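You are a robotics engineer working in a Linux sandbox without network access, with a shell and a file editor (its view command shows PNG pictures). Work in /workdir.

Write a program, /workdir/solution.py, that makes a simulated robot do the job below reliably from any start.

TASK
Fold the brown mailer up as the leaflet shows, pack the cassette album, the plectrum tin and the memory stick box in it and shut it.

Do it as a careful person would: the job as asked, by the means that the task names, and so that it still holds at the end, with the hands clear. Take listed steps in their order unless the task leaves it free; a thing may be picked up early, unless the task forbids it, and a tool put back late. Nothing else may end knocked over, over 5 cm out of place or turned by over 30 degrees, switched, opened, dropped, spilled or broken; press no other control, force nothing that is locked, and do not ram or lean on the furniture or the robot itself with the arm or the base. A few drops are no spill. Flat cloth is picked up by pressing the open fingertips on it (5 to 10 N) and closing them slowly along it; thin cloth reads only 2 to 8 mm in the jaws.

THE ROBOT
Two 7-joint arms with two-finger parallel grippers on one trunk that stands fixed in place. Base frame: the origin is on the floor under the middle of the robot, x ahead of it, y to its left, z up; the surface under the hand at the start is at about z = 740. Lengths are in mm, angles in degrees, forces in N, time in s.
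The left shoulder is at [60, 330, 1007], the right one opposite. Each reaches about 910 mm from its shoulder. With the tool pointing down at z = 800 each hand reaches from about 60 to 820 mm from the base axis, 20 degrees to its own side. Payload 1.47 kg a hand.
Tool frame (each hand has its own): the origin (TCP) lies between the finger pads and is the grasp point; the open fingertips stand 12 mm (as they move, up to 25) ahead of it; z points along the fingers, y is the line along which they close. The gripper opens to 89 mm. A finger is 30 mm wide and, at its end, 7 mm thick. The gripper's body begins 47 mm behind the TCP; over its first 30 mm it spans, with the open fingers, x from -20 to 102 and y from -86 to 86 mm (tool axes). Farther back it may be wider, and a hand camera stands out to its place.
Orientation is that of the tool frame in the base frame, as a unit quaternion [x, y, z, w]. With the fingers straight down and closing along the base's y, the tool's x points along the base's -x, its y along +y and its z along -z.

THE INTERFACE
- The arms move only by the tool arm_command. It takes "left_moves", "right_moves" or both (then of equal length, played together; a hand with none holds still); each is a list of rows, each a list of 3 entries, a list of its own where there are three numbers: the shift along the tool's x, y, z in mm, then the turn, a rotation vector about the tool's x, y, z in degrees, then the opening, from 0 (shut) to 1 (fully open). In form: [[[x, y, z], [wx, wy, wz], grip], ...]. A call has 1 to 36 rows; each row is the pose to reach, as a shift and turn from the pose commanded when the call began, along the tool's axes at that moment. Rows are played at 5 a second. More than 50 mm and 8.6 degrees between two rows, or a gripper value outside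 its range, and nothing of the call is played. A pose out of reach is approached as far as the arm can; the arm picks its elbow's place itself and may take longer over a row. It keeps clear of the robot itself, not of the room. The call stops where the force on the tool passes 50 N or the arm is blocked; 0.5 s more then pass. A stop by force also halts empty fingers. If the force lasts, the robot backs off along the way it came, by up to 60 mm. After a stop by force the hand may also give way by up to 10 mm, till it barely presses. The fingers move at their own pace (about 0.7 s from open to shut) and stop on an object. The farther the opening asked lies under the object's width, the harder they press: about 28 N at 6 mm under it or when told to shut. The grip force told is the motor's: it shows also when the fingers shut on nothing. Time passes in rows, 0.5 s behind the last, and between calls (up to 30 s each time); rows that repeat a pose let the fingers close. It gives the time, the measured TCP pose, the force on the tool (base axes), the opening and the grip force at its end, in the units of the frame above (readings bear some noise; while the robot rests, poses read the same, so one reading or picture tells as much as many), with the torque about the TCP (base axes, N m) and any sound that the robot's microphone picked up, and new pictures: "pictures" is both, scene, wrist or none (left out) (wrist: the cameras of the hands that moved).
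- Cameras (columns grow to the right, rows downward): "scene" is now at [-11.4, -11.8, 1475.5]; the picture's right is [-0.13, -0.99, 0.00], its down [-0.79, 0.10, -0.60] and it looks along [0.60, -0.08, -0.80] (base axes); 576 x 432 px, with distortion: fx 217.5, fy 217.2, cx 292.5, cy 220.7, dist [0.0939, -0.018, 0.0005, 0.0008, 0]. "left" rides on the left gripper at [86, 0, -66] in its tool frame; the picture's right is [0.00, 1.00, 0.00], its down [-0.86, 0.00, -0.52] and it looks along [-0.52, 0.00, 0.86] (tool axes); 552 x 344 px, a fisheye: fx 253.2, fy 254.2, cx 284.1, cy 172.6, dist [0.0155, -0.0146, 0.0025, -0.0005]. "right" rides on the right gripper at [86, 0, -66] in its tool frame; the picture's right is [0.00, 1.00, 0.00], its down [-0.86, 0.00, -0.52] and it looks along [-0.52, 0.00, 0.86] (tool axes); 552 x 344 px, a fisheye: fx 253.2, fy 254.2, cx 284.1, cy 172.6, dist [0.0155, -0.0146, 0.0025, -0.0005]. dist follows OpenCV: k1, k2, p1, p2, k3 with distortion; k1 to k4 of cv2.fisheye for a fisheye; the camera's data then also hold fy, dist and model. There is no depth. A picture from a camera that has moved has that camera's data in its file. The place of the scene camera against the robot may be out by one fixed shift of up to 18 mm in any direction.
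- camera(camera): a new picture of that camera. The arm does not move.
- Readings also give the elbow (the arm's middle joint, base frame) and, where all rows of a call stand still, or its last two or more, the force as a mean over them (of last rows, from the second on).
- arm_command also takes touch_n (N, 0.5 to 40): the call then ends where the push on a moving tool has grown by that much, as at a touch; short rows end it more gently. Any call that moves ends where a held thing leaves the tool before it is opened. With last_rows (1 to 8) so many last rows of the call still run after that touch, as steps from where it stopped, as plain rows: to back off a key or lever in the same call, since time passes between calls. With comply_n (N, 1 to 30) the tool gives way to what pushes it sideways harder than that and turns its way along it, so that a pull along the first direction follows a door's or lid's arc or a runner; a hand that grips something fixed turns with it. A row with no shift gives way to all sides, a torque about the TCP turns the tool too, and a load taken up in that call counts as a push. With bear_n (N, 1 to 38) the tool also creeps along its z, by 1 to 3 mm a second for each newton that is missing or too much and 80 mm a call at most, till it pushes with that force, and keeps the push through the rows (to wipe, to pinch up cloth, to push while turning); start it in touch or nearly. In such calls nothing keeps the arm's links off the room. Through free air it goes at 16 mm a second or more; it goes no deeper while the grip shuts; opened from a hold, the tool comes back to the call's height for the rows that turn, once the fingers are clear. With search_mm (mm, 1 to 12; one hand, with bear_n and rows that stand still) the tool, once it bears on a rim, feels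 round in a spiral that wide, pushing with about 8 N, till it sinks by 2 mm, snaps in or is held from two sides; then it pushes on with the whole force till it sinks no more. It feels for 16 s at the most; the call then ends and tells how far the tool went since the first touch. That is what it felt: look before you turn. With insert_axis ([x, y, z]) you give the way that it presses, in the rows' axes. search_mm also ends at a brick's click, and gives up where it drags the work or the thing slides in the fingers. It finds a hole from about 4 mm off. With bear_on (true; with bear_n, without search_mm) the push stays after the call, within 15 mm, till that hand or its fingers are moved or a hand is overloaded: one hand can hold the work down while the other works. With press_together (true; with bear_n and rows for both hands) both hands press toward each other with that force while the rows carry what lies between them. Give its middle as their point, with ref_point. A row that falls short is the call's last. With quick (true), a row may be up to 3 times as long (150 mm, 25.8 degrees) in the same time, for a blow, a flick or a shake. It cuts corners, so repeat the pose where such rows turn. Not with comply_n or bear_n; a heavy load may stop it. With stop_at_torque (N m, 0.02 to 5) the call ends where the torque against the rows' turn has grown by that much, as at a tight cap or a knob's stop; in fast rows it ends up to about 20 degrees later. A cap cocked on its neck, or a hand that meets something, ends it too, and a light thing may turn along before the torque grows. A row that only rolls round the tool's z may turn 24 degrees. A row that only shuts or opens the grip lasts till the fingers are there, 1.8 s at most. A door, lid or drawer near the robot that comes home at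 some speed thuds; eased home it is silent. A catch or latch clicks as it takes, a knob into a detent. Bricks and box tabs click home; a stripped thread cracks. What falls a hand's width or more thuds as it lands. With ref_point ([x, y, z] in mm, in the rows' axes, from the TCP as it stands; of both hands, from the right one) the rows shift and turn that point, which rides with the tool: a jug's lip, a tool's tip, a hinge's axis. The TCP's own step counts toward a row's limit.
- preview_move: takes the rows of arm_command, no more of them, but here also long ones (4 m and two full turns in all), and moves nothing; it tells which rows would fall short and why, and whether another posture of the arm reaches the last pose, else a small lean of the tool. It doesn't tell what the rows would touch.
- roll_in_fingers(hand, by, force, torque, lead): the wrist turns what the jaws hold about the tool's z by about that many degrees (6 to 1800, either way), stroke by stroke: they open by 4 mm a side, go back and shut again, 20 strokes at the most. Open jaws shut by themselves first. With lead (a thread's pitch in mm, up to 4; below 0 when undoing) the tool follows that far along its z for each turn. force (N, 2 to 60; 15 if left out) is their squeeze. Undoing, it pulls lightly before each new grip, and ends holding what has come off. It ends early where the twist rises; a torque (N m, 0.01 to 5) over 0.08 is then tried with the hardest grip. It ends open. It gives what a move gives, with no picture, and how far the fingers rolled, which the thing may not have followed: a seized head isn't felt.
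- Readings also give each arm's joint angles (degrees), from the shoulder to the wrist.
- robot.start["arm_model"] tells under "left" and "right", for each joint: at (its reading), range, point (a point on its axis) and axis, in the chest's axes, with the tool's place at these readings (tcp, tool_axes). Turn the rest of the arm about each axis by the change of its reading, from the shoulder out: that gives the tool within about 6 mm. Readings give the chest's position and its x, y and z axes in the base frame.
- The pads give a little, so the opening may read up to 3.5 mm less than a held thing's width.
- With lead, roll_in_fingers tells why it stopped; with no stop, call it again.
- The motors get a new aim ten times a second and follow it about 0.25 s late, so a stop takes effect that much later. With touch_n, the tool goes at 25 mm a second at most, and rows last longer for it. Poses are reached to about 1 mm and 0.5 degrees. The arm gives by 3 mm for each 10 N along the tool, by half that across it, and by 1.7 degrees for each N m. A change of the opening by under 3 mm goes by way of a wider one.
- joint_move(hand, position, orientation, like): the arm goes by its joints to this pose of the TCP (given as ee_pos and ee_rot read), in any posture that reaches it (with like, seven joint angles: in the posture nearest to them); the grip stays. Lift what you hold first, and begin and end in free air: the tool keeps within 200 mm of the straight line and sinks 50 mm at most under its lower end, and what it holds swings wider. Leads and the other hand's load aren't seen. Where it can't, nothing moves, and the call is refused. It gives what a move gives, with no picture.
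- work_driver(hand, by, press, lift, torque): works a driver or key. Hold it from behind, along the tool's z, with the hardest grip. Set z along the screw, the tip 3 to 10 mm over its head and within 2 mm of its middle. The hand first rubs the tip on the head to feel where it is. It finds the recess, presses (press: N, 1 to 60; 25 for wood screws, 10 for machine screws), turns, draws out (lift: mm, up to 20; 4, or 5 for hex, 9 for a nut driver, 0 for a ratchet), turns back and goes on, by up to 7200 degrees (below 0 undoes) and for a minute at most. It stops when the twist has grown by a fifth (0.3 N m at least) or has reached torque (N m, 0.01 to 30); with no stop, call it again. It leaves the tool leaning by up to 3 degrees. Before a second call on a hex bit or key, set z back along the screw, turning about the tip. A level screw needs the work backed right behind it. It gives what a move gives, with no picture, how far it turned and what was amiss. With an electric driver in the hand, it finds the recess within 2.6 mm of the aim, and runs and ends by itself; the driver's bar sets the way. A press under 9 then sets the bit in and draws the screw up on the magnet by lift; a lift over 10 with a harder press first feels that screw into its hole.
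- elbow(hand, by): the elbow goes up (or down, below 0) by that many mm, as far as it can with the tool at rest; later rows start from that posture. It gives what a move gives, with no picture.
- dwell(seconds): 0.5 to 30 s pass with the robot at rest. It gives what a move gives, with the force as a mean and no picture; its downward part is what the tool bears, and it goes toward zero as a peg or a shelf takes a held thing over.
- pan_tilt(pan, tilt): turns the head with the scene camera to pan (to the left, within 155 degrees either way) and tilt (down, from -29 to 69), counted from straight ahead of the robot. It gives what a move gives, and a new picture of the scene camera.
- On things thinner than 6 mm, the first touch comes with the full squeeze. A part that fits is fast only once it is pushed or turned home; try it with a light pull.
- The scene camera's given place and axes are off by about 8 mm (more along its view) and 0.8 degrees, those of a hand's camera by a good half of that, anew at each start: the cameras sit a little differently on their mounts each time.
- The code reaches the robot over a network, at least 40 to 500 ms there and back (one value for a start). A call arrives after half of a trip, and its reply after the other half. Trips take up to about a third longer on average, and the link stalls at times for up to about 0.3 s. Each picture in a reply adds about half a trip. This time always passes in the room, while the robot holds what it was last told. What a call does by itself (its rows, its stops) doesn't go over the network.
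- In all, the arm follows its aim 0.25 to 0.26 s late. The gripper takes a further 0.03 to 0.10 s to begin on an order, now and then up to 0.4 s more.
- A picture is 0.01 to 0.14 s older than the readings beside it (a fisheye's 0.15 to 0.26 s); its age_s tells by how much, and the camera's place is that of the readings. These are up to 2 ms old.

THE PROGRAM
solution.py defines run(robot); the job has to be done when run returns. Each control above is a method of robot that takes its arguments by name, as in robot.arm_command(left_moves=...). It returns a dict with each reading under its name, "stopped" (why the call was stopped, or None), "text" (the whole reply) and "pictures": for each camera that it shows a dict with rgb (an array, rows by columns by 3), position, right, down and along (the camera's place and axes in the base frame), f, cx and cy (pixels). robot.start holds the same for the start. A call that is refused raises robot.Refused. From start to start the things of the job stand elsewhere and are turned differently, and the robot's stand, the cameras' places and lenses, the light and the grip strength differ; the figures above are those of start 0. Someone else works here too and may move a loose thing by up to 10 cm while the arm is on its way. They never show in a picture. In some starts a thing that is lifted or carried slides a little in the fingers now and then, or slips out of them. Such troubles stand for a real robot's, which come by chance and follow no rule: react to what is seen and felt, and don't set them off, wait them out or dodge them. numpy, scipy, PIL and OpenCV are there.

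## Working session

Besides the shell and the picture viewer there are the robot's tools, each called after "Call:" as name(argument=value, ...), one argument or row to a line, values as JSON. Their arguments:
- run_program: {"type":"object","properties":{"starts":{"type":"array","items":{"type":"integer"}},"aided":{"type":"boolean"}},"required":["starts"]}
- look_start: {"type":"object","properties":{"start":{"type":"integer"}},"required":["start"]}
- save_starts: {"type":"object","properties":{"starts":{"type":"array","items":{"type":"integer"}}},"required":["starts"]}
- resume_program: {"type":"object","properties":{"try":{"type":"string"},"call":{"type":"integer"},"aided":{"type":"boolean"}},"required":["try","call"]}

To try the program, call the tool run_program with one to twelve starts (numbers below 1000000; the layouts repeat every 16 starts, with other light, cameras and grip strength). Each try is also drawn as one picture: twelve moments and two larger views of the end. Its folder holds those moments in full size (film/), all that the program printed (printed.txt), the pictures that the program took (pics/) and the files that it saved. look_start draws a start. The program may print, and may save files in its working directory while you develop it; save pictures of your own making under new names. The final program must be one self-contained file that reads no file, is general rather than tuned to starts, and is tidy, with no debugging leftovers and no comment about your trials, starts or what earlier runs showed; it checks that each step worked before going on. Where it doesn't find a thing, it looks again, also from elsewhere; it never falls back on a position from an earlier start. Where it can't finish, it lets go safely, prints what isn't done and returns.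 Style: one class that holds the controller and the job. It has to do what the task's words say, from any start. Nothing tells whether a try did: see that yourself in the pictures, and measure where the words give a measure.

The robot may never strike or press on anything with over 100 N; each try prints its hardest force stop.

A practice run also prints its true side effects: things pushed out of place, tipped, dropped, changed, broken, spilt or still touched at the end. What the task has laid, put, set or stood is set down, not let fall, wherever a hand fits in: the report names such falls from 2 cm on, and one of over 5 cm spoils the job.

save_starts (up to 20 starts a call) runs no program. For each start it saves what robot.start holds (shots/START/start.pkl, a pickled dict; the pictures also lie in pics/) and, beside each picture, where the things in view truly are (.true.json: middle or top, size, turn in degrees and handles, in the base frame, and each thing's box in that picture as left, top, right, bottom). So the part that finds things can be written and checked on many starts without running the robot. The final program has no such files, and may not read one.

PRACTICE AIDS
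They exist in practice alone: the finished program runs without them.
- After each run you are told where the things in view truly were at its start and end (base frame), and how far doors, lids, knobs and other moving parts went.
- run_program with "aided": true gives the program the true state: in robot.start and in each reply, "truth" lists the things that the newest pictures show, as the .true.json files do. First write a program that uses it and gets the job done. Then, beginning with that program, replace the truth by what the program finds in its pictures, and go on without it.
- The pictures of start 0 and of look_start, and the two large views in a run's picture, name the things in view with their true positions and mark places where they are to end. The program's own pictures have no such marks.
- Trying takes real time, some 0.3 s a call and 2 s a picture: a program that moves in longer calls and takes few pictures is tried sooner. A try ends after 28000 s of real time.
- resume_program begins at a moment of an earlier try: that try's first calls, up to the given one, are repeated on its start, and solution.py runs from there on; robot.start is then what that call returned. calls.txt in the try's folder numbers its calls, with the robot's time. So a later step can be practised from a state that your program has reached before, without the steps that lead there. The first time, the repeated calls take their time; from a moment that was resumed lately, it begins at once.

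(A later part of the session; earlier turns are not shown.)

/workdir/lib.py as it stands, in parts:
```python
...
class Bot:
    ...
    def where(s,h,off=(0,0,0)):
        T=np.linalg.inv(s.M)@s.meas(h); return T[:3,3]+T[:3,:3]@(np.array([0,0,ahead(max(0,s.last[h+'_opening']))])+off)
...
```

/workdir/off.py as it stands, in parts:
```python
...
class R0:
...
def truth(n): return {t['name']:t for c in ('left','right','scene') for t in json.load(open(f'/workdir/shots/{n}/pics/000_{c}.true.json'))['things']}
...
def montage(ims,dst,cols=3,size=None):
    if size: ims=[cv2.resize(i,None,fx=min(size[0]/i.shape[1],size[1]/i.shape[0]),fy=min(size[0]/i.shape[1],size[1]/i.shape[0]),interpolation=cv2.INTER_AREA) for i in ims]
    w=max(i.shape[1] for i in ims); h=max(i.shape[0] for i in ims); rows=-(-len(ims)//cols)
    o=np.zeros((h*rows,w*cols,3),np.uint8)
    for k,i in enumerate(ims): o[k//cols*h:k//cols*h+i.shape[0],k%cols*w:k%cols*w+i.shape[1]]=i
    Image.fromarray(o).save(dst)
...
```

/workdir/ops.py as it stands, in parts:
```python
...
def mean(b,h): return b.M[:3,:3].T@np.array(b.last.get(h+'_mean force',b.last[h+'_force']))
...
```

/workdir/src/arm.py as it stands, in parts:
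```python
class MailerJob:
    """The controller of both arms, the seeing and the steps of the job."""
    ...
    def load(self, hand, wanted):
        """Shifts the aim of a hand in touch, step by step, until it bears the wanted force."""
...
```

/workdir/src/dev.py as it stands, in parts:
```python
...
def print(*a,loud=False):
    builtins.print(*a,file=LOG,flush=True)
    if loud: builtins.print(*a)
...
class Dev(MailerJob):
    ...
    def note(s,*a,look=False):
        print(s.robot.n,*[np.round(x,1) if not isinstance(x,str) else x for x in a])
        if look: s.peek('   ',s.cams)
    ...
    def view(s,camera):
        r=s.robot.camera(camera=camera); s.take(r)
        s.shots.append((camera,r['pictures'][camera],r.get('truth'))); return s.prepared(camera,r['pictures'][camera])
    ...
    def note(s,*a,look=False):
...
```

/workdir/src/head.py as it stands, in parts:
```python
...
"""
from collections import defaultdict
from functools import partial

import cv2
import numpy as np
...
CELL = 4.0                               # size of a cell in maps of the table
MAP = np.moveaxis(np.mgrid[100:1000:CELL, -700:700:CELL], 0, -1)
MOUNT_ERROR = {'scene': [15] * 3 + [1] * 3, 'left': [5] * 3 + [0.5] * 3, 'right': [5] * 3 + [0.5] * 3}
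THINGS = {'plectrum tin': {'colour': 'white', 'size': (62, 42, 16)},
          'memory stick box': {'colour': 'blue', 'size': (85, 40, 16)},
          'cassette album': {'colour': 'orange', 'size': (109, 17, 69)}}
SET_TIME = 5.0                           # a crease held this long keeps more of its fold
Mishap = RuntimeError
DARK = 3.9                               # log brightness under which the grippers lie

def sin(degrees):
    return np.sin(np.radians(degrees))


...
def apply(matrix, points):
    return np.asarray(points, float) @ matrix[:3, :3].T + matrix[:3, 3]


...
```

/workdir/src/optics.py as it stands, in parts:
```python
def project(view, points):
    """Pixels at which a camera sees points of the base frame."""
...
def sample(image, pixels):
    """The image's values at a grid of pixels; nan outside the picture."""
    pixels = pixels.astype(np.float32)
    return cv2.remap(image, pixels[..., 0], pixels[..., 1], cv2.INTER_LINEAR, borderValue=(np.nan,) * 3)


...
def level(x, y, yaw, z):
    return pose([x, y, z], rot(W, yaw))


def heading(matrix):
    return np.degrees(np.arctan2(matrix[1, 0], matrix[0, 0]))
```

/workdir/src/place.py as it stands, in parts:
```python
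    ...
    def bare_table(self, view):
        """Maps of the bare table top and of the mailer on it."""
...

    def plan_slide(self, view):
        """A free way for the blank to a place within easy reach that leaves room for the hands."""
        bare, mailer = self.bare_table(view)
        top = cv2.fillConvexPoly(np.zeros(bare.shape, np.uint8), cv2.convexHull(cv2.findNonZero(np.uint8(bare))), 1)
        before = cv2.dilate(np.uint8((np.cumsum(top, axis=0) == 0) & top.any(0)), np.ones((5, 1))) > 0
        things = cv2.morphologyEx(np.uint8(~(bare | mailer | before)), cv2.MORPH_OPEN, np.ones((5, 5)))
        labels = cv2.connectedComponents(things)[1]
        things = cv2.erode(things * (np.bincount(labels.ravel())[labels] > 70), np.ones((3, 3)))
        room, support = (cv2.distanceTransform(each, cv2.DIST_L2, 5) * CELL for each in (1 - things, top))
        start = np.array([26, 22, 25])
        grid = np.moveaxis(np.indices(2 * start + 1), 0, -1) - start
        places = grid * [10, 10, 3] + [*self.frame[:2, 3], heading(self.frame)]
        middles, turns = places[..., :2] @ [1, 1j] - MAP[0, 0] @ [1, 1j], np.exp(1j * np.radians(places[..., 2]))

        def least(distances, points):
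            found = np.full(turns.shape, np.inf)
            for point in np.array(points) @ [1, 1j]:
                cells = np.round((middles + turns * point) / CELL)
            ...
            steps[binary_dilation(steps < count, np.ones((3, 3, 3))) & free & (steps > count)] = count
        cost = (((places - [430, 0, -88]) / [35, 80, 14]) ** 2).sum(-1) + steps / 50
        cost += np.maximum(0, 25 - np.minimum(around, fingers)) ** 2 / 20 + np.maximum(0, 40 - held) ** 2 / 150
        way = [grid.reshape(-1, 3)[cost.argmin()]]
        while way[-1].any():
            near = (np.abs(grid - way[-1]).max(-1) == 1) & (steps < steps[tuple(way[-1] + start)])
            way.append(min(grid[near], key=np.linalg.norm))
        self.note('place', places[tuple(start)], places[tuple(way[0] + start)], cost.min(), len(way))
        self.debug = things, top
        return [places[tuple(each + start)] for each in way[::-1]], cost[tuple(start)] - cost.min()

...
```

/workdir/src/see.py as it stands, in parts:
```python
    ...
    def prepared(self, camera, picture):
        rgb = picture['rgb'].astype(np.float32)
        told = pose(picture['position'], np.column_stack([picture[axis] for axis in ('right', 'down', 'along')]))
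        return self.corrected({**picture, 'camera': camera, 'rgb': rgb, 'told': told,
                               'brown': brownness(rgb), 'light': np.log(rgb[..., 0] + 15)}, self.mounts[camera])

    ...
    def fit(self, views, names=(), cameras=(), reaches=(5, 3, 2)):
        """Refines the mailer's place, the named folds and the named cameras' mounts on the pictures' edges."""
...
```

View /workdir/v/a.png

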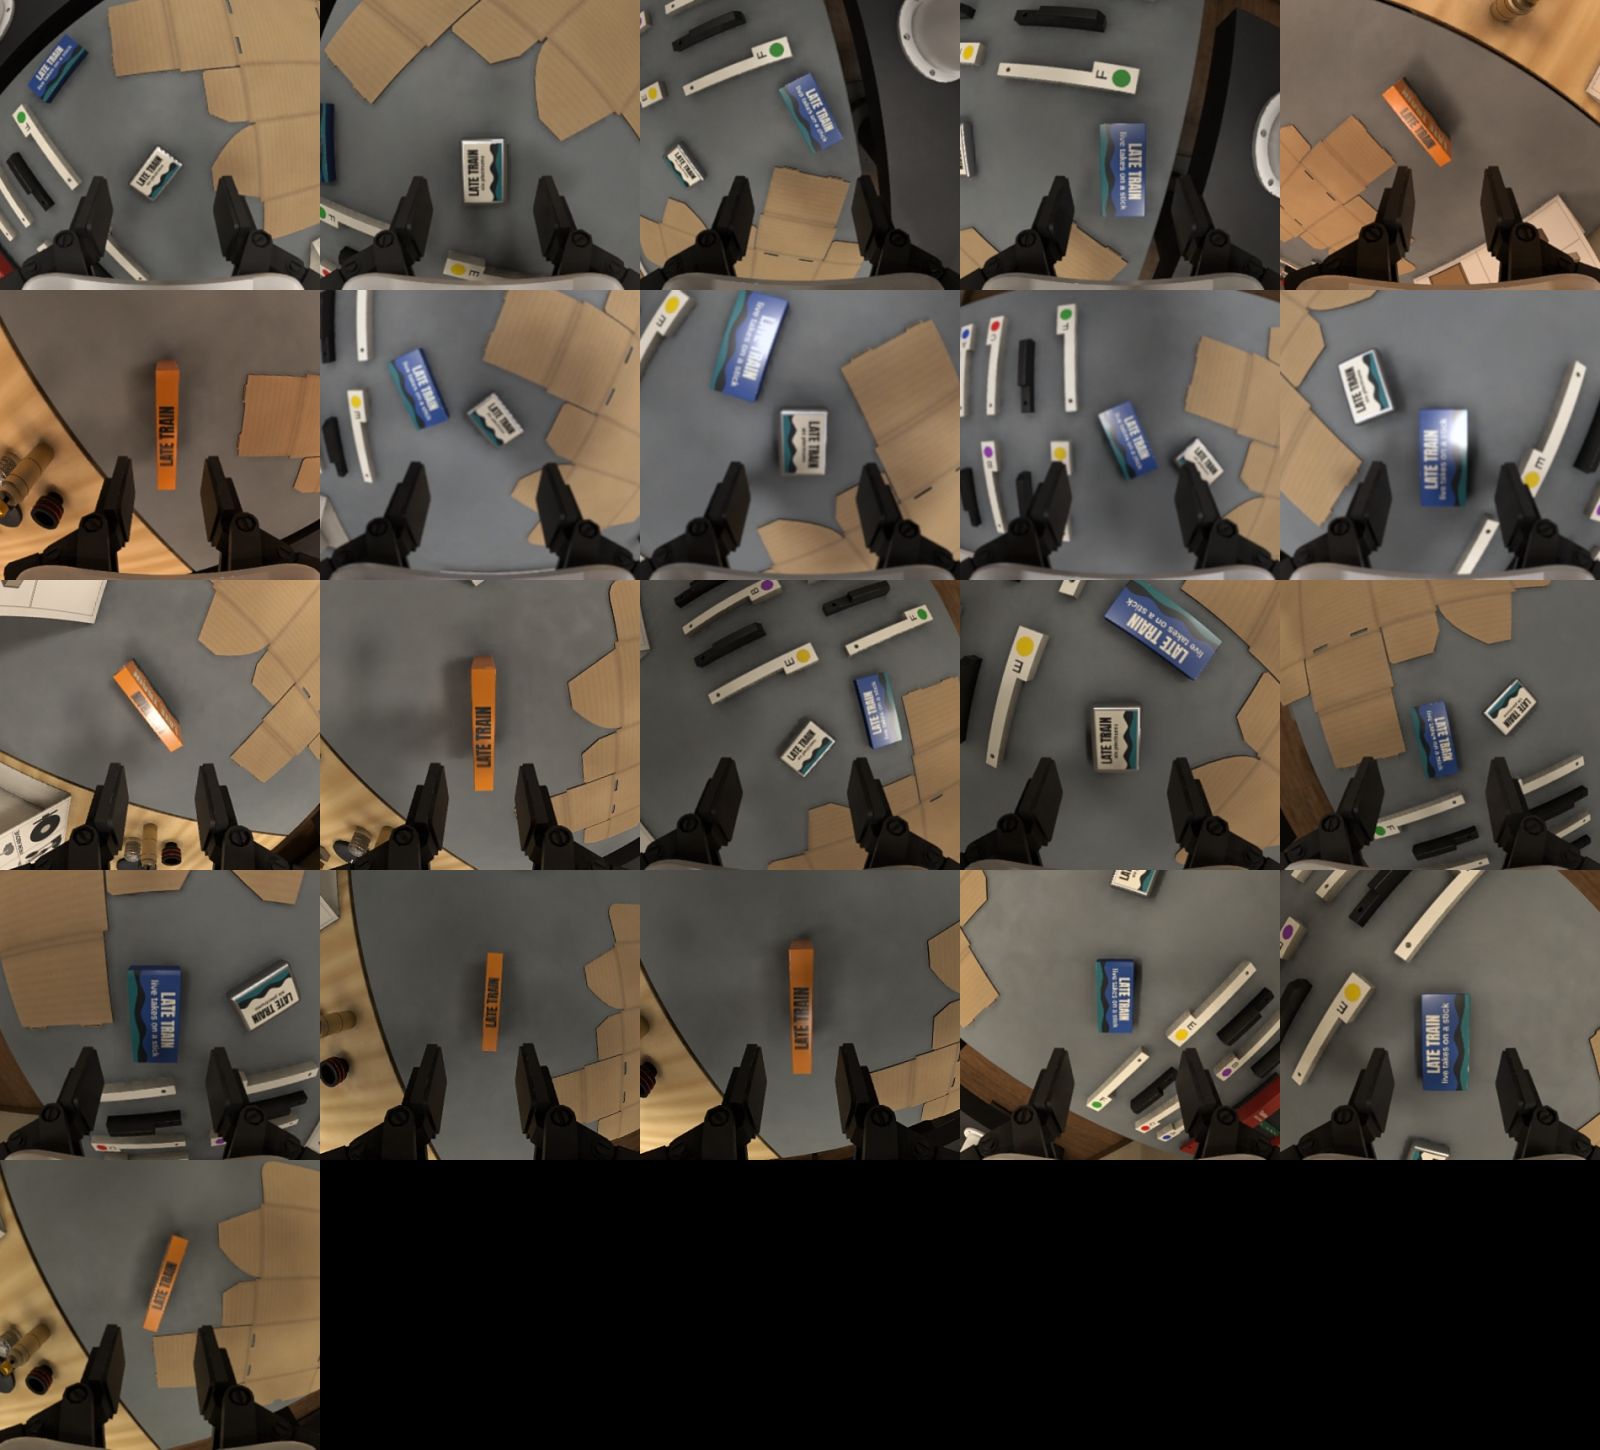

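```bash
cd /workdir; cat > src/things.py <<'E'

    # ---------------------------------------------------- finding the things

    def spot(self, view, thing):
        """Where on the table a picture shows a thing, as a list of candidates with the likeliest first."""
        plane = np.dstack([MAP, np.full(MAP.shape[:2], self.frame[2, 3] + 0.7 * min(thing['size']))])
        rgb = np.nan_to_num(sample(view['rgb'], project(view, plane)))
        bare = self.bare_table(view)[0]
        red, green, blue = np.moveaxis(np.log((rgb + 8) / (np.median(rgb[bare], axis=0) + 8)), -1, 0)
        coloured = {'orange': (red - blue > 0.9) & (red - green < 2.2 * (green - blue)) & (red > -0.4),
                    'blue': blue - red > 0.35,
                    'white': (blue > 0.25) & (red - blue > -0.05) & (red - blue < 0.45)}[thing['colour']]
        _, labels, stats, _ = cv2.connectedComponentsWithStats(
            cv2.morphologyEx(np.uint8(coloured), cv2.MORPH_CLOSE, np.ones((3, 3))))
        found = []
        for label in 1 + np.flatnonzero(stats[1:, cv2.CC_STAT_AREA] > 20):
            patch = labels == label
            middle, sides, turn = cv2.minAreaRect(np.float32(MAP[patch]))
            away = cv2.distanceTransform(np.uint8(~patch), cv2.DIST_L2, 5) * CELL
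            alone = bare[(away > 20) & (away < 36)].mean()
            if alone > 0.3 and 0.6 < max(sides) / max(thing['size']) < 1.6:
                guess = level(*middle, turn + 90 * (sides[1] > sides[0]), self.frame[2, 3])
                for size in thing['stances']:
                    quality, place = self.outline(view, size, guess, 40, 45)
                    covered = coloured[np.all(np.abs((MAP - place[:2, 3]) @ place[:2, :2]) < np.divide(size[:2], 2), -1)]
                    found.append((quality + covered.mean() + alone, {**thing, 'size': size, 'place': place}))
        return [each for each in sorted(found, key=lambda each: -each[0])]

    @staticmethod
    def outline(view, size, guess, reach, swing):
        """Fits the edges of a block that lies near a guessed place; gives how well, and the place."""
        length, width, height = size
        out = np.array([[1, 0, 0], [0, 1, 0], [-1, 0, 0], [0, -1, 0]])
        half = np.array([length, width, 0]) / 2
        sides = (out[:, None] + np.linspace(-0.85, 0.85, 9)[:, None] * np.roll(out, 1, 0)[:, None]) * half
        pixel = np.linalg.norm(view['place'][:3, 3] - guess[:3, 3]) / view['f']
        best = np.array([*guess[:2, 3], heading(guess)])
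        step = np.array([reach / 10, reach / 10, swing / 8])
        for counts in ((10, 10, 8), (3, 3, 3), (3, 3, 3), (3, 3, 3)):
            gap = max(1.2 * pixel, 0.7 * step[0])
            shade = np.log(cv2.GaussianBlur(view['rgb'], (0, 0), 0.4 * gap / pixel) + 15)
            tried = best + step * (np.indices(2 * np.array(counts) + 1).reshape(3, -1).T - counts)
            turns = Rotation.from_euler('z', tried[:, 2:], degrees=True).as_matrix()
            middles = np.c_[tried[:, :2], [guess[2, 3]] * len(tried)]

            def across(level_z, near, far):
                ends = [sample(shade, project(view, middles[:, None] + np.einsum(
                    'pij,nj->pni', turns, (sides + each * gap * out[:, None] + level_z * W).reshape(-1, 3))))
                    for each in (near, far)]
                change = np.nan_to_num(np.abs(ends[0] - ends[1]).max(-1))
                return np.tanh(change / 0.5).reshape(len(tried), 4, -1).mean(-1)

            facing = np.einsum('pij,pi,sj->ps', turns, view['place'][:3, 3] - middles, out) > np.abs(out) @ half
            top, foot = across(height, -1, 1), across(0, -1, 1)
            clutter = np.where(facing, across(0, 1.5, 3), across(height, 1.5, 3))
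            scores = np.sqrt(np.maximum(np.where(facing, 0.55 * (top + foot), top) - 0.5 * clutter, 0)).mean(-1) ** 2
            best, step = tried[scores.argmax()], step / 2.5
        return scores.max(), level(*best, guess[2, 3])
E
python3 - <<'E'
p='/workdir/src/head.py'; s=open(p).read()
a=s.index('THINGS = '); b=s.index('SET_TIME = ')
s=s[:a]+'''THINGS = {'plectrum tin': {'colour': 'white', 'size': (62, 42, 16), 'stances': [(62, 42, 16)]},
          'memory stick box': {'colour': 'blue', 'size': (85, 40, 16), 'stances': [(85, 40, 16)]},
          'cassette album': {'colour': 'orange', 'size': (109, 17, 69), 'stances': [(109, 17, 69), (109, 69, 17)]}}
'''+s[b:]
open(p,'w').write(s)
E
cat > o11.py <<'E'
from off import *
import glob
ims=[]; rng=np.random.default_rng(0)
def box(im,v,size,place,c=(0,255,0)):
    for z in (0,size[2]):
        p=project(v,apply(place,[(a*size[0]/2,b*size[1]/2,z) for a,b in ((1,1),(1,-1),(-1,-1),(-1,1))]))
        cv2.polylines(im,[np.int32(p*4)],True,c,1,cv2.LINE_AA,2)
def e(p,t): return (*np.round(p[:2,3]-t['centre'][:2]).astype(int).tolist(),round((heading(p)-t['yaw']+90)%180-90))
for d in sorted(glob.glob('runs/075_*')):
    n=int(d.split('start')[1]); j=MailerJob(R0(n)); T=truth(n); j.frame=level(*T['brown mailer']['centre'][:2],T['brown mailer']['yaw'],740)
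    for r in pickle.load(open(d+'/records.pkl','rb')):
        c,p,_=r['shots'][-1]; v=j.prepared(c,p)
        if r['tag']=='scene':
            for name,t in THINGS.items():
                t0=time.time(); print(n,name[:4],[(round(float(q),2),x['size'][2],*e(x['place'],T[name])) for q,x in j.spot(v,t)],'%.1fs'%(time.time()-t0))
            continue
        t=T[r['tag']]; size=THINGS[r['tag']]['size']
        g=level(*(t['centre'][:2]+rng.uniform(-25,25,2)),t['yaw']+rng.uniform(-30,30),740); t0=time.time()
        q,pl=j.outline(v,size,g,36,40)
        q2,_=j.outline(v,size,level(*(t['centre'][:2]+np.array([70,50])),t['yaw'],740),36,40)
        print('   ',r['tag'][:4],round(q,2),e(pl,t),'off: %.2f'%q2,'%.1fs'%(time.time()-t0), 'as lying %.2f'%j.outline(v,(109,69,17),g,36,40)[0] if size[2]>20 else '')
        im=np.array(p['rgb']); box(im,v,size,pl); ims.append(im[40:280,160:410])
montage(ims,'v/a.png',6)
E
python3 o11.py
```

```text
13 plec [(1.88, 16, -14, 10, 1)] 1.4s
13 memo [(1.75, 16, -9, 8, -1)] 1.0s
13 cass [(2.17, 69, -16, -6, -1), (1.86, 17, 5, 5, -14)] 2.3s
    plec 0.35 (3, -2, 1) off: 0.27 2.0s 
    plec 0.26 (2, 6, 1) off: 0.28 2.4s 
    memo 0.34 (1, 2, 1) off: 0.25 2.0s 
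    memo 0.27 (0, 1, -1) off: 0.30 2.4s 
    cass 0.66 (1, 6, 0) off: 0.29 2.2s as lying 0.30
    cass 0.58 (6, -6, 0) off: 0.29 2.0s as lying 0.24
2 plec [(1.63, 16, -14, -7, 0), (0.74, 16, 306, -325, -44)] 2.6s
2 memo [(2.43, 16, -12, -7, 0)] 1.2s
2 cass [(1.95, 69, -15, -13, -2), (1.82, 17, 24, -8, -5)] 2.5s
    plec 0.33 (-5, -5, 1) off: 0.23 2.6s 
    plec 0.31 (0, -3, 0) off: 0.22 2.6s 
    memo 0.53 (-4, 0, 0) off: 0.27 2.4s 
    memo 0.43 (3, 2, 0) off: 0.23 2.4s 
    cass 0.7 (0, 5, 0) off: 0.18 2.5s as lying 0.26
    cass 0.59 (-3, 4, 0) off: 0.12 2.4s as lying 0.21
4 plec [(1.79, 16, -14, 6, -2)] 1.4s
4 memo [(2.03, 16, -12, 7, -3)] 1.4s
4 cass [(1.67, 69, -7, 0, -2), (1.45, 17, 4, 6, 31)] 2.8s
    plec 0.38 (5, -11, 0) off: 0.16 2.6s 
    plec 0.38 (-2, -10, 0) off: 0.34 2.3s 
    memo 0.49 (-6, 4, 0) off: 0.28 2.2s 
    memo 0.55 (-5, 4, 0) off: 0.29 2.4s 
    cass 0.77 (2, 2, 0) off: 0.17 1.9s as lying 0.21
    cass 0.62 (2, 2, 0) off: 0.15 1.9s as lying 0.22
8 plec [(1.76, 16, -26, 1, 3), (0.83, 16, -389, 440, -76)] 2.0s
8 memo [(2.41, 16, -20, -10, 0)] 1.0s
8 cass [(1.74, 69, -22, -13, -2), (1.58, 17, 8, -10, -17)] 1.9s
    memo 0.63 (1, -2, 0) off: 0.22 1.9s 
    memo 0.44 (-2, 0, 0) off: 0.24 1.7s 
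    cass 0.76 (7, 1, 0) off: 0.16 1.7s as lying 0.18
```

View /workdir/v/a.png

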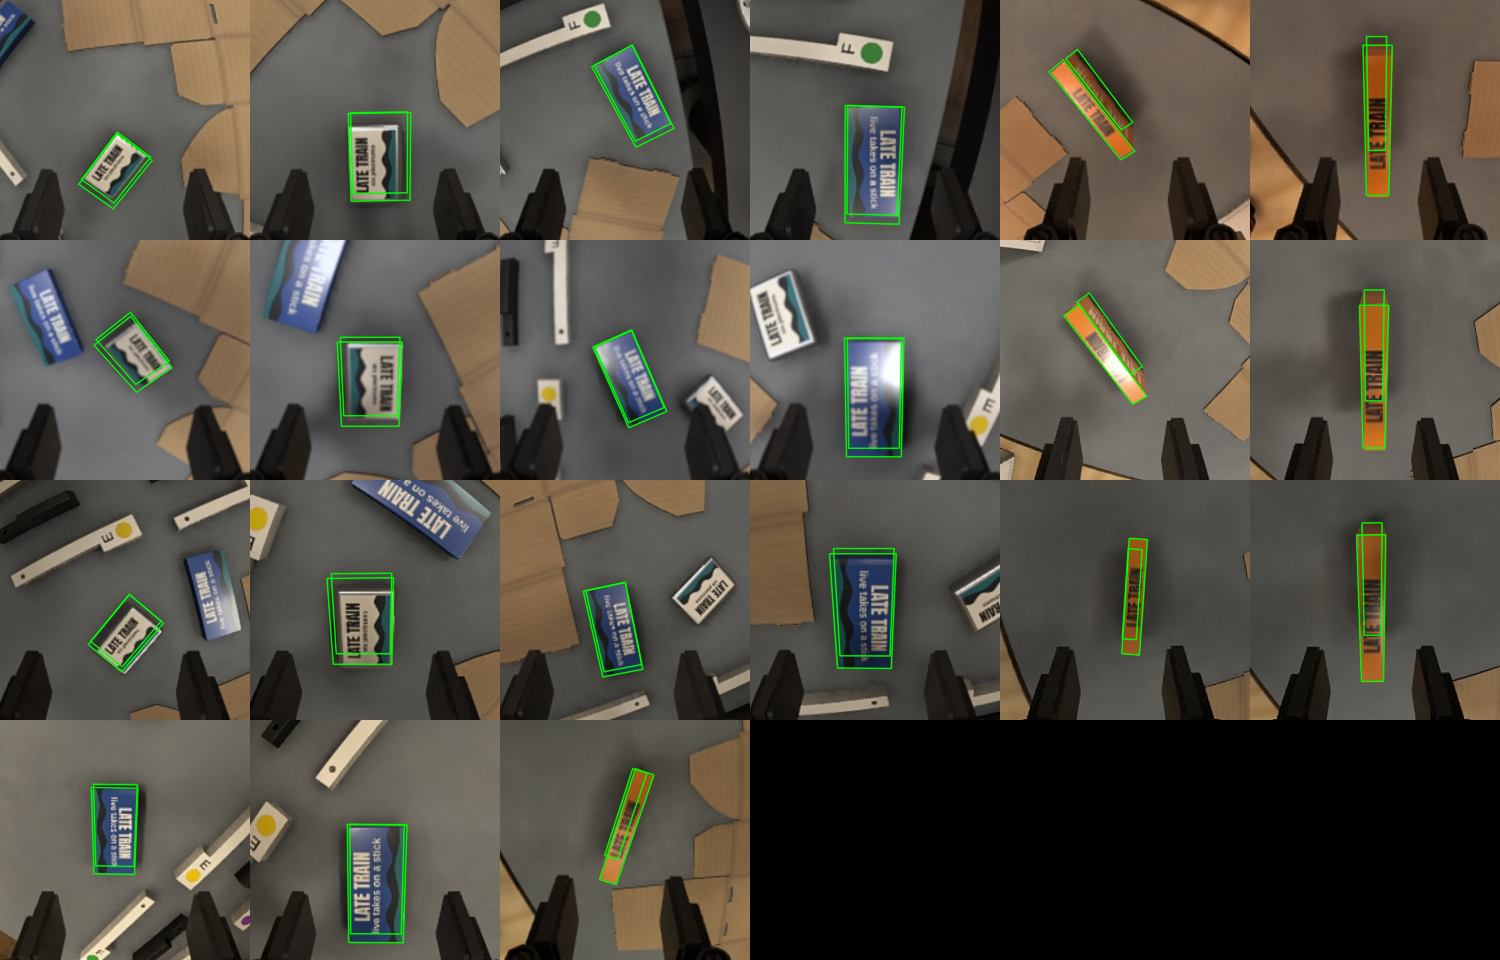

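```bash
cd /workdir; cat > o12.py <<'E'
from off import *
import glob
ims=[]
for d in sorted(glob.glob('runs/075_*')):
    n=int(d.split('start')[1]); j=MailerJob(R0(n)); T=truth(n); t=T['plectrum tin']; P=level(*t['centre'][:2],t['yaw'],740)
    print(t)
    for r in pickle.load(open(d+'/records.pkl','rb')):
        c,p,_=r['shots'][-1]; v=j.prepared(c,p)
        if r['tag'] in('plectrum tin',):
            g=np.moveaxis(np.mgrid[-40:40:0.25,-50:50:0.25],0,-1)[...,::-1]*[1,-1]
            im=np.uint8(255*(np.nan_to_num(sample(v['rgb'],project(v,apply(P,np.dstack([g,np.full(g.shape[:2],16)])))))/255)**0.7)
            for x in range(0,400,40): im[::6,x]=(255,0,0)
            for y in range(0,320,40): im[y,::6]=(255,0,0)
            ims.append(im)
montage(ims,'v/a.png',3)
E
python3 o12.py
```

```text
{'name': 'plectrum tin', 'centre': [433.0, -240.0, 748.0], 'size': [62.0, 42.0, 16.0], 'yaw': 106.0, 'tilt': 0, 'foot_top_z': [740.0, 756.0], 'box': [353, 222, 376, 239]}
{'name': 'plectrum tin', 'centre': [553.0, -129.0, 748.0], 'size': [62.0, 42.0, 16.0], 'yaw': 42.0, 'tilt': 0, 'foot_top_z': [740.0, 756.0], 'box': [311, 214, 332, 233]}
{'name': 'plectrum tin', 'centre': [628.0, -349.0, 748.0], 'size': [62.0, 42.0, 16.0], 'yaw': -155.0, 'tilt': 0, 'foot_top_z': [740.0, 756.0], 'box': [349, 201, 366, 216]}
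{'name': 'plectrum tin', 'centre': [746.0, -285.0, 748.0], 'size': [62.0, 42.0, 16.0], 'yaw': 20.0, 'tilt': 0, 'foot_top_z': [740.0, 756.0], 'box': [357, 226, 372, 238]}
```

View /workdir/v/a.png

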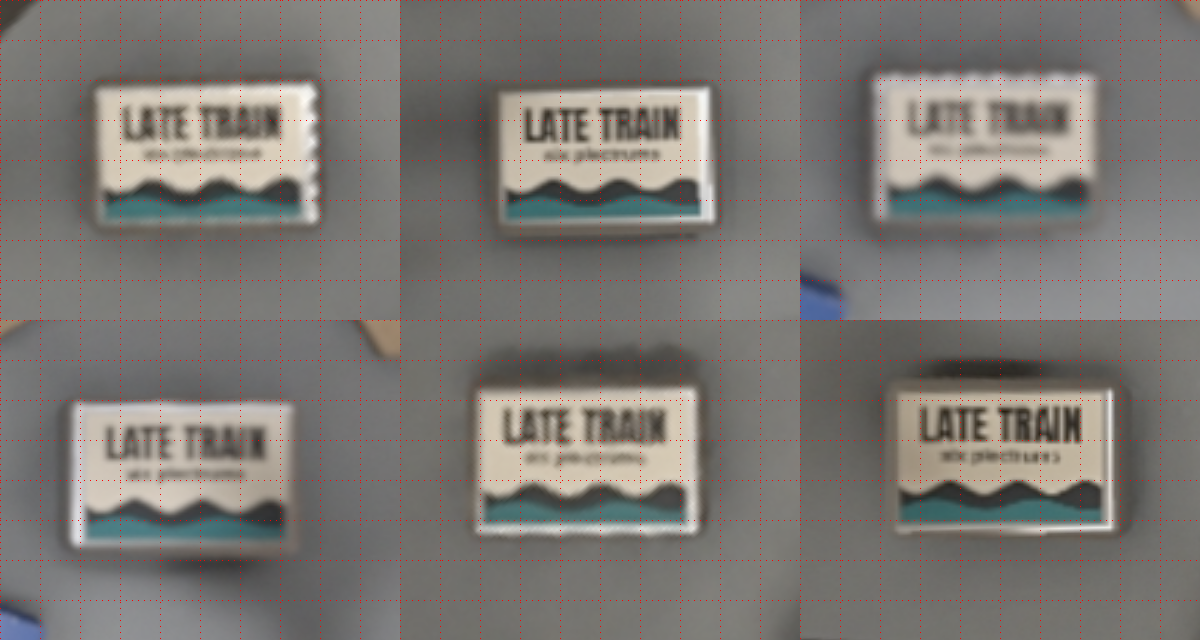

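```bash
cd /workdir; python3 - <<'E'
p='/workdir/src/head.py'; s=open(p).read()
a=s.index('THINGS = '); b=s.index('SET_TIME = ')
s=s[:a]+s[b:]
s=s.replace("from collections import defaultdict","from collections import defaultdict, namedtuple")
s=s.replace("from functools import partial\n","from functools import partial\nfrom itertools import product\n")
s=s.replace('''

def sin(degrees)''','''
# A way in which a thing rests: its size, its printed top face, its place in the
# box (u, v, turn, w), how far back it may reach there, and the leans of the hand.
Stance = namedtuple('Stance', 'colour size face berth rear leans')
THINGS = {
    'plectrum tin': [Stance('white', (62, 42, 16), (53, 35), (0, -11, 90, 3), 24, (8, 20))],
    'memory stick box': [Stance('blue', (85, 40, 16), (84, 39), (0, -4, 0, 19), 24, (4, 15))],
    'cassette album': [Stance('orange', (109, 17, 69), (109, 17), (0, 35, 0, 3), 53, (4, 16, 28)),
                       Stance('orange', (109, 69, 17), (109, 69), (0, 0, 0, 35), 53, (4, 15))]}


def sin(degrees)''',1)
open(p,'w').write(s)
p='/workdir/src/place.py'; s=open(p).read()
s=s.replace('''    def plan_slide(self, view):
        """A free way for the blank to a place within easy reach that leaves room for the hands."""
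''','''    def surroundings(self, view):
        """Maps of the distance to the nearest other thing and to the table's edge."""
''').replace('''        room, support = (cv2.distanceTransform(each, cv2.DIST_L2, 5) * CELL for each in (1 - things, top))
''','''        return [cv2.distanceTransform(each, cv2.DIST_L2, 5) * CELL for each in (1 - things, top)]

    def plan_slide(self, view):
        """A free way for the blank to a place within easy reach that leaves room for the hands."""
        room, support = self.surroundings(view)
''').replace("        self.debug = things, top\n","")
open(p,'w').write(s)
E
cat > src/things.py <<'E'

    # ---------------------------------------------------- finding the things

    @staticmethod
    def coloured(view, colour, points):
        """Which of a grid of points show a colour, judged against the grey of the table."""
        lit = view['light'] > DARK
        table = np.median(view['rgb'][lit & (view['brown'] <= np.percentile(view['brown'][lit], 30))], axis=0)
        rgb = np.nan_to_num(sample(view['rgb'], project(view, points)))
        red, green, blue = np.moveaxis(np.log((rgb + 8) / (table + 8)), -1, 0)
        return {'orange': (red - blue > 0.95) & (red - green < 2.2 * (green - blue)) & (red > -0.4),
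                'blue': blue - red > 0.3,
                'white': (blue > 0.2) & (red - blue > -0.05) & (red - blue < 0.5)}[colour]

    def outline(self, view, stance, guess, reach, swing):
        """Fits a thing's edges near a guessed place; gives how well (1 and more is sure) and the place."""
        out = np.array([[1, 0, 0], [0, 1, 0], [-1, 0, 0], [0, -1, 0]])
        half, height = np.array([*stance.face, 0]) / 2, stance.size[2]
        sides = (out[:, None] + np.linspace(-0.85, 0.85, 9)[:, None] * np.roll(out, 1, 0)[:, None]) * half
        pixel = np.linalg.norm(view['place'][:3, 3] - guess[:3, 3]) / view['f']
        best, step = np.array([*guess[:2, 3], heading(guess)]), np.array([4.0, 4.0, 6.0])
        counts = np.ceil([reach, reach, swing] / step).astype(int)

        def across(w, near, far):
            """The change of colour across each of the four sides, for each place tried."""
            ends = []
            for offset in (near, far):
                points = (sides + offset * gap * out[:, None] + w * W).reshape(-1, 3)
                ends.append(sample(shade, project(view, middles[:, None] + points @ turns.transpose(0, 2, 1))))
            change = np.nan_to_num(np.abs(ends[0] - ends[1]).max(-1))
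            return np.tanh(change / 0.5).reshape(len(tried), 4, -1).mean(-1)

        for _ in range(4):
            gap = max(1.2 * pixel, 0.7 * step[0])
            shade = np.log(cv2.GaussianBlur(view['rgb'], (0, 0), 0.4 * gap / pixel) + 15)
            tried = best + step * (np.indices(2 * counts + 1).reshape(3, -1).T - counts)
            turns = Rotation.from_euler('z', tried[:, 2:], degrees=True).as_matrix()
            middles = np.c_[tried[:, :2], [guess[2, 3]] * len(tried)]
            facing = np.einsum('pij,pi,sj->ps', turns, view['place'][:3, 3] - middles, out) > np.abs(out) @ half
            edge = across(height, -1, 1) + facing * (0.5 * across(0, -1, 1) - 0.2)
            edge -= 0.5 * np.where(facing, across(0, 1.5, 3), across(height, 1.5, 3))
            scores = np.sqrt(np.maximum(edge, 0)).mean(-1) ** 2
            best, step, counts = tried[scores.argmax()], step / 2.5, np.array([3, 3, 3])
        place = level(*best, guess[2, 3])
        face = np.dstack([*np.mgrid[-1:1:21j, -1:1:21j], np.zeros((21, 21))]) * half + height * W
        covered = self.coloured(view, stance.colour, apply(place, face)).mean()
        self.note('outline', stance.colour, scores.max() * 100, covered * 100)
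        return min(scores.max() / 0.2, covered / 0.2) + min(scores.max(), covered) / 10, place

    def spot(self, view, name):
        """The likeliest stances and places of a thing on the table, by patches of its colour."""
        stances, bare = THINGS[name], self.bare_table(view)[0]
        plane = np.dstack([MAP, np.full(MAP.shape[:2], self.frame[2, 3] + 16)])
        coloured = np.uint8(self.coloured(view, stances[0].colour, plane))
        _, labels, stats, _ = cv2.connectedComponentsWithStats(
            cv2.morphologyEx(coloured, cv2.MORPH_CLOSE, np.ones((3, 3))))
        found = []
        for label in 1 + np.flatnonzero(stats[1:, cv2.CC_STAT_AREA] > 20):
            middle, sides, turn = cv2.minAreaRect(np.float32(MAP[labels == label]))
            away = cv2.distanceTransform(np.uint8(labels != label), cv2.DIST_L2, 5) * CELL
            alone = bare[(away > 20) & (away < 36)].mean()
            if alone > 0.3 and 0.6 < max(sides) / stances[0].face[0] < 1.7:
                guess = level(*middle, turn + 90 * (sides[1] > sides[0]), self.frame[2, 3])
                fits = [(*self.outline(view, stance, guess, 32, 42), stance) for stance in stances]
                quality, place, stance = max(fits, key=lambda fit: fit[0])
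                found.append((quality * alone, stance, place))
        return [each[1:] for each in sorted(found, key=lambda each: -each[0])[:2]]
E
cat > o11.py <<'E'
from off import *
import glob
ims=[]; rng=np.random.default_rng(0); L=[]
MailerJob.note=lambda s,*a: L.append('%d/%d'%a[2:])
def box(im,v,st,place,c=(0,255,0)):
    for z in (st.size[2],):
        p=project(v,apply(place,[(a*st.face[0]/2,b*st.face[1]/2,z) for a,b in ((1,1),(1,-1),(-1,-1),(-1,1))]))
        cv2.polylines(im,[np.int32(p*4)],True,c,1,cv2.LINE_AA,2)
def e(p,t): return (*np.round(p[:2,3]-t['centre'][:2]).astype(int).tolist(),round((heading(p)-t['yaw']+90)%180-90))
for d in sorted(glob.glob('runs/075_*')):
    n=int(d.split('start')[1]); j=MailerJob(R0(n)); T=truth(n); j.frame=level(*T['brown mailer']['centre'][:2],T['brown mailer']['yaw'],740)
    for r in pickle.load(open(d+'/records.pkl','rb')):
        c,p,_=r['shots'][-1]; v=j.prepared(c,p)
        if r['tag']=='scene':
            for name in THINGS:
                L.clear(); print(n,name[:4],[(st.size[2],*e(pl,T[name])) for st,pl in j.spot(v,name)],*L)
            continue
        t=T[r['tag']]; st=THINGS[r['tag']][0]; L.clear()
        g=level(*(t['centre'][:2]+rng.uniform(-25,25,2)),t['yaw']+rng.uniform(-30,30),740); t0=time.time()
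        q,pl=j.outline(v,st,g,36,42); t0=time.time()-t0
        for o in ([70,50],[-60,60],[0,-85]): j.outline(v,st,level(*(t['centre'][:2]+np.array(o)),t['yaw'],740),36,42)
        if st.size[2]>20: j.outline(v,THINGS[r['tag']][1],g,36,42)
        print('   ',r['tag'][:4],e(pl,t),*L,'%.1fs'%t0)
        im=np.array(p['rgb']); box(im,v,st,pl); ims.append(im[40:280,160:410])
montage(ims,'v/a.png',6)
for n in range(16):
    j=MailerJob(R0(n)); v=j.prepared('scene',j.last['pictures']['scene']); T=truth(n)
    j.frame=level(*T['brown mailer']['centre'][:2],T['brown mailer']['yaw'],740); L.clear()
    print(n,*[name[:4]+str([(st.size[2],*e(pl,T[name])) for st,pl in j.spot(v,name)]) for name in THINGS],*L)
E
python3 o11.py
```

```text
13 plec [(16, -19, 7, -11), (16, 11, 43, -57)] 10/52 63/69 19/13
13 memo [(16, -9, 8, -1)] 61/71
13 cass [(69, -17, -6, -1)] 69/67 53/39
    plec (-2, 1, 1) 79/49 20/0 17/26 24/8 0.6s
    plec (-1, 1, 1) 69/42 17/0 15/0 23/11 0.6s
    memo (1, 1, 1) 41/45 22/12 20/0 25/0 0.5s
    memo (0, 0, 0) 36/32 26/0 25/0 27/0 0.6s
    cass (1, 6, 0) 69/27 24/6 26/6 36/0 21/9 0.6s
    cass (6, -6, 0) 57/67 17/17 34/0 18/0 22/4 0.6s
2 plec [(16, -17, -3, -1)] 69/66
2 memo [(16, -12, -6, -1)] 86/82
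2 cass [(69, -17, -14, -4)] 64/73 51/35
    plec (-4, 1, 0) 60/39 23/0 14/9 37/9 0.6s
    plec (-4, 0, 2) 51/36 19/0 14/4 30/15 0.6s
    memo (-4, 0, 0) 57/44 26/0 17/6 16/0 0.7s
    memo (1, 1, -1) 49/39 23/12 26/0 28/0 0.6s
    cass (0, 5, 1) 75/21 9/4 30/0 17/0 22/9 0.6s
    cass (-3, 4, 0) 59/63 14/4 46/0 18/0 16/14 0.7s
4 plec [(16, -152, -55, 29)] 21/21
4 memo [(16, -13, 8, -2)] 69/81
4 cass [(69, -8, 0, -2)] 70/58 33/24
    plec (5, -3, 0) 81/62 17/15 19/0 18/43 0.6s
    plec (1, -5, 0) 67/42 35/0 28/4 14/36 0.6s
    memo (-6, 4, 0) 52/59 34/6 18/0 20/0 0.6s
    memo (-5, 4, 0) 58/64 19/5 26/29 30/13 0.5s
    cass (3, 2, 0) 80/66 17/11 27/0 16/0 20/17 0.5s
    cass (2, 2, 0) 63/50 14/9 39/0 27/0 20/10 0.7s
8 plec []
8 memo [(16, -20, -9, 0)] 69/71
8 cass [(69, -23, -13, -2)] 64/65 56/53
    memo (0, -2, 0) 72/71 23/17 14/18 24/0 0.6s
    memo (-1, 0, 0) 54/51 26/14 13/0 26/1 0.6s
    cass (7, 1, -1) 78/29 9/4 23/6 16/2 19/0 0.5s
0 plec[(16, 55, 395, -71)] memo[(16, 9, -5, 0)] cass[(69, 20, 0, -1)] 29/22 85/82 82/62 32/16
1 plec[(16, 16, 3, 0), (16, 255, 417, -50)] memo[(16, 15, 1, 1)] cass[(69, 0, 7, 10)] 65/60 37/31 28/30 74/82 67/47 38/23
2 plec[(16, -17, -3, 3)] memo[(16, -13, -7, 0)] cass[] 69/70 84/79
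3 plec[(16, -13, 19, 0), (16, 504, -316, 54)] memo[(16, -17, 26, 1)] cass[(69, -17, 14, -8)] 82/53 22/22 90/78 73/76 62/43
4 plec[(16, 131, 466, 22), (16, 256, 513, -18)] memo[(16, -13, 8, -2)] cass[(69, -17, 3, 0)] 35/33 17/34 69/80 69/55 50/18
5 plec[(16, 16, -32, 2)] memo[(16, 10, -27, 1)] cass[(69, 2, -26, -5)] 62/60 86/81 71/80 57/34
6 plec[(16, 176, -224, -81), (16, 347, -285, -21)] memo[(16, 20, 7, 0)] cass[(17, 18, 21, 4)] 52/12 58/11 80/78 66/2 43/21
7 plec[(16, 83, 578, -42)] memo[(16, 5, -7, 0)] cass[(17, 2, 4, -4)] 52/17 86/79 71/3 52/13
8 plec[] memo[(16, -20, -9, 0)] cass[] 69/70
9 plec[(16, -4, 8, 0)] memo[(16, 5, 7, -1)] cass[(69, -3, -5, -5)] 80/77 81/77 72/38 39/18
10 plec[(16, 3, 12, 4), (16, 183, 664, 77)] memo[(16, 2, 11, 0)] cass[] 59/64 25/30 20/3 78/73
11 plec[(16, 1, -1, 3)] memo[(16, 3, -3, 1)] cass[(69, -1, -7, -6)] 60/60 79/78 64/76 56/50
12 plec[] memo[(16, -4, 4, 2)] cass[(69, -3, 5, -2)] 75/85 76/65 54/32
13 plec[(16, -17, 7, -7)] memo[(16, -9, 8, -1)] cass[(69, -17, -6, -1)] 63/63 65/75 66/68 52/38
14 plec[(16, 31, 539, 61), (16, -374, -210, 38)] memo[(16, 10, 2, 1)] cass[(17, 18, 42, 84)] 26/2 37/22 80/78 69/3 58/14
15 plec[(16, 7, 23, 3), (16, 144, -483, -75)] memo[(16, 13, 24, 0)] cass[(69, 11, 15, 0)] 55/57 45/10 75/79 77/69 35/22
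```

```bash
cd /workdir; python3 - <<'E'
p='/workdir/src/things.py'; s=open(p).read()
a=s.index("    @staticmethod\n    def coloured"); b=s.index("    def outline")
s=s[:a]+'''    @staticmethod
    def coloured(view, colour, points, ground):
        """Which of a grid of points show a colour, judged against those of them that show the ground."""
        rgb = sample(view['rgb'], project(view, points)) + 8
        red, green, blue = np.moveaxis(np.log(rgb / np.nanmedian(np.r_[rgb[ground], [[100] * 3]], axis=0)), -1, 0)
        return {'orange': (rgb[..., 0] > 2.4 * rgb[..., 2]) & (red - blue > 0.3) & (red > -0.4)
                & (rgb[..., 0] * rgb[..., 2] < 1.6 * rgb[..., 1] ** 2),
                'blue': (blue - red > 0.25) & (rgb[..., 2] > 1.1 * rgb[..., 0]),
                'white': (blue > 0.2) & (red - blue < 0.45) & (rgb[..., 2] < 1.08 * rgb[..., 0])}[colour]

'''+s[b:]
a=s.index("        face = np.dstack("); b=s.index("        self.note('outline'")
s=s[:a]+'''        grid = np.moveaxis(np.mgrid[-80:80:2, -60:60:2, height:height + 1][..., 0], 0, -1)
        beyond = (np.abs(grid) - half)[..., :2].max(-1)
        covered = self.coloured(view, stance.colour, apply(place, grid), (beyond > 12) & (beyond < 26))[beyond < 0].mean()
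'''+s[b:]
s=s.replace("stances[0].colour, plane))","stances[0].colour, plane, bare))")
open(p,'w').write(s)
E
python3 o11.py 2>&1 | grep -v Warn
```

```text
13 plec [(16, -19, 7, -11)] 63/64
13 memo [(16, -9, 8, -1)] 61/81
13 cass [(69, -17, -6, -1)] 69/78 53/54
    plec (-2, 1, 1) 79/55 20/0 17/27 24/8 0.6s
    plec (-1, 1, 1) 69/59 17/0 15/0 23/71 0.6s
    memo (1, 1, 1) 41/66 22/17 20/0 25/0 0.6s
    memo (0, 0, 0) 36/57 26/0 25/0 27/0 0.6s
    cass (1, 6, 0) 69/49 24/26 26/17 36/0 21/28 0.5s
    cass (6, -6, 0) 57/88 17/20 34/0 18/0 22/4 0.6s
2 plec [(16, -17, -3, -1)] 69/71
2 memo [(16, -12, -6, 0)] 86/86
2 cass [(69, -19, -14, -5)] 64/88 51/57
    plec (-4, 1, 0) 60/59 23/0 14/12 37/10 0.5s
    plec (-4, 0, 2) 51/54 19/0 14/5 30/18 0.5s
    memo (-4, 0, 0) 57/53 26/0 17/6 16/0 0.6s
    memo (1, 1, -1) 49/46 23/13 26/0 28/0 0.5s
    cass (0, 5, 1) 75/26 9/3 30/3 17/0 22/14 0.5s
    cass (-3, 4, 0) 59/77 14/9 46/0 18/0 16/21 0.5s
4 plec [(16, -9, -1, 0), (16, -123, 22, 67)] 53/0 58/60
4 memo [(16, -13, 8, -2)] 69/83
4 cass [(69, -7, 0, -2)] 70/80 32/45
    plec (5, -3, 0) 81/62 17/16 19/0 18/47 0.5s
    plec (1, -5, 0) 67/55 35/0 28/11 14/38 0.5s
    memo (-6, 4, 0) 52/72 34/8 18/0 20/0 0.5s
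    memo (-5, 4, 0) 58/75 19/6 26/36 30/13 0.5s
    cass (3, 2, 0) 80/82 17/18 27/0 16/0 20/23 0.7s
    cass (2, 2, 0) 63/63 14/10 39/0 27/0 20/16 0.7s
8 plec [(16, -21, -3, 5)] 66/63
8 memo [(16, -20, -9, 0)] 69/82
8 cass [(69, -22, -13, -2)] 64/73 56/62
    memo (0, -2, 0) 72/74 23/16 14/20 24/0 0.6s
    memo (-1, 0, 0) 54/65 26/15 13/0 26/0 0.6s
    cass (7, 1, -1) 78/58 9/5 23/15 16/10 19/0 0.7s
0 plec[(16, 17, -13, -10)] memo[(16, 8, -5, 0)] cass[(69, 20, 0, -1)] 62/61 85/86 82/76 30/24
1 plec[(16, 16, 3, 0), (16, 239, 543, 8)] memo[(16, 15, 1, 1)] cass[(69, 0, 7, 9)] 65/61 37/38 28/28 74/85 67/53 40/38
2 plec[(16, -17, -3, 3)] memo[(16, -13, -7, 0)] cass[] 69/72 84/85
3 plec[(16, -13, 19, 0), (16, 504, -317, 54)] memo[(16, -16, 26, 1)] cass[(69, -17, 14, -8)] 82/61 22/69 90/84 73/90 62/65
4 plec[(16, -9, -1, -1), (16, -109, 21, 61)] memo[(16, -13, 8, -2)] cass[(69, -17, 3, -1)] 54/7 57/65 69/84 69/76 50/42
5 plec[(16, 17, -32, 8), (16, -181, 497, -60)] memo[(16, 10, -27, 1)] cass[(69, 2, -26, -5)] 4/0 62/66 86/83 71/90 57/51
6 plec[(16, 13, 7, -2), (16, 348, -303, 53)] memo[(16, 20, 7, 0)] cass[(17, 18, 21, 5)] 63/64 52/17 54/31 80/80 66/8 43/34
7 plec[(16, -4, -8, -5)] memo[(16, 4, -7, -1)] cass[] 69/50 86/85
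8 plec[(16, -21, -3, 5), (16, -374, 408, 33)] memo[(16, -20, -9, 0)] cass[] 26/44 66/62 56/19 69/83
9 plec[(16, -4, 9, -1)] memo[(16, 5, 7, -1)] cass[(69, -3, -5, -5)] 80/77 81/84 72/44 39/23
10 plec[(16, 0, 7, -12)] memo[(16, 1, 11, 1)] cass[] 57/64 78/90
11 plec[(16, 6, -4, 1), (16, 354, -258, -35)] memo[(16, 3, -3, 1)] cass[(69, -2, -7, -6)] 59/58 18/0 79/83 64/90 56/69
12 plec[(16, -4, -3, -16), (16, 32, -558, 40)] memo[(16, -3, 4, 2)] cass[(69, -3, 5, -1)] 58/57 50/0 75/83 76/72 54/46
13 plec[(16, -17, 7, -7)] memo[(16, -9, 8, -1)] cass[(69, -17, -6, -2)] 63/62 65/82 66/78 52/52
14 plec[(16, 16, 2, 2), (16, 64, 386, -8)] memo[(16, 10, 1, 1)] cass[(17, 18, 42, 84)] 68/70 32/46 80/80 69/5 58/24
15 plec[(16, 8, 22, 0)] memo[(16, 13, 24, 0)] cass[(69, 11, 14, 0)] 54/57 75/85 77/79 33/33
```

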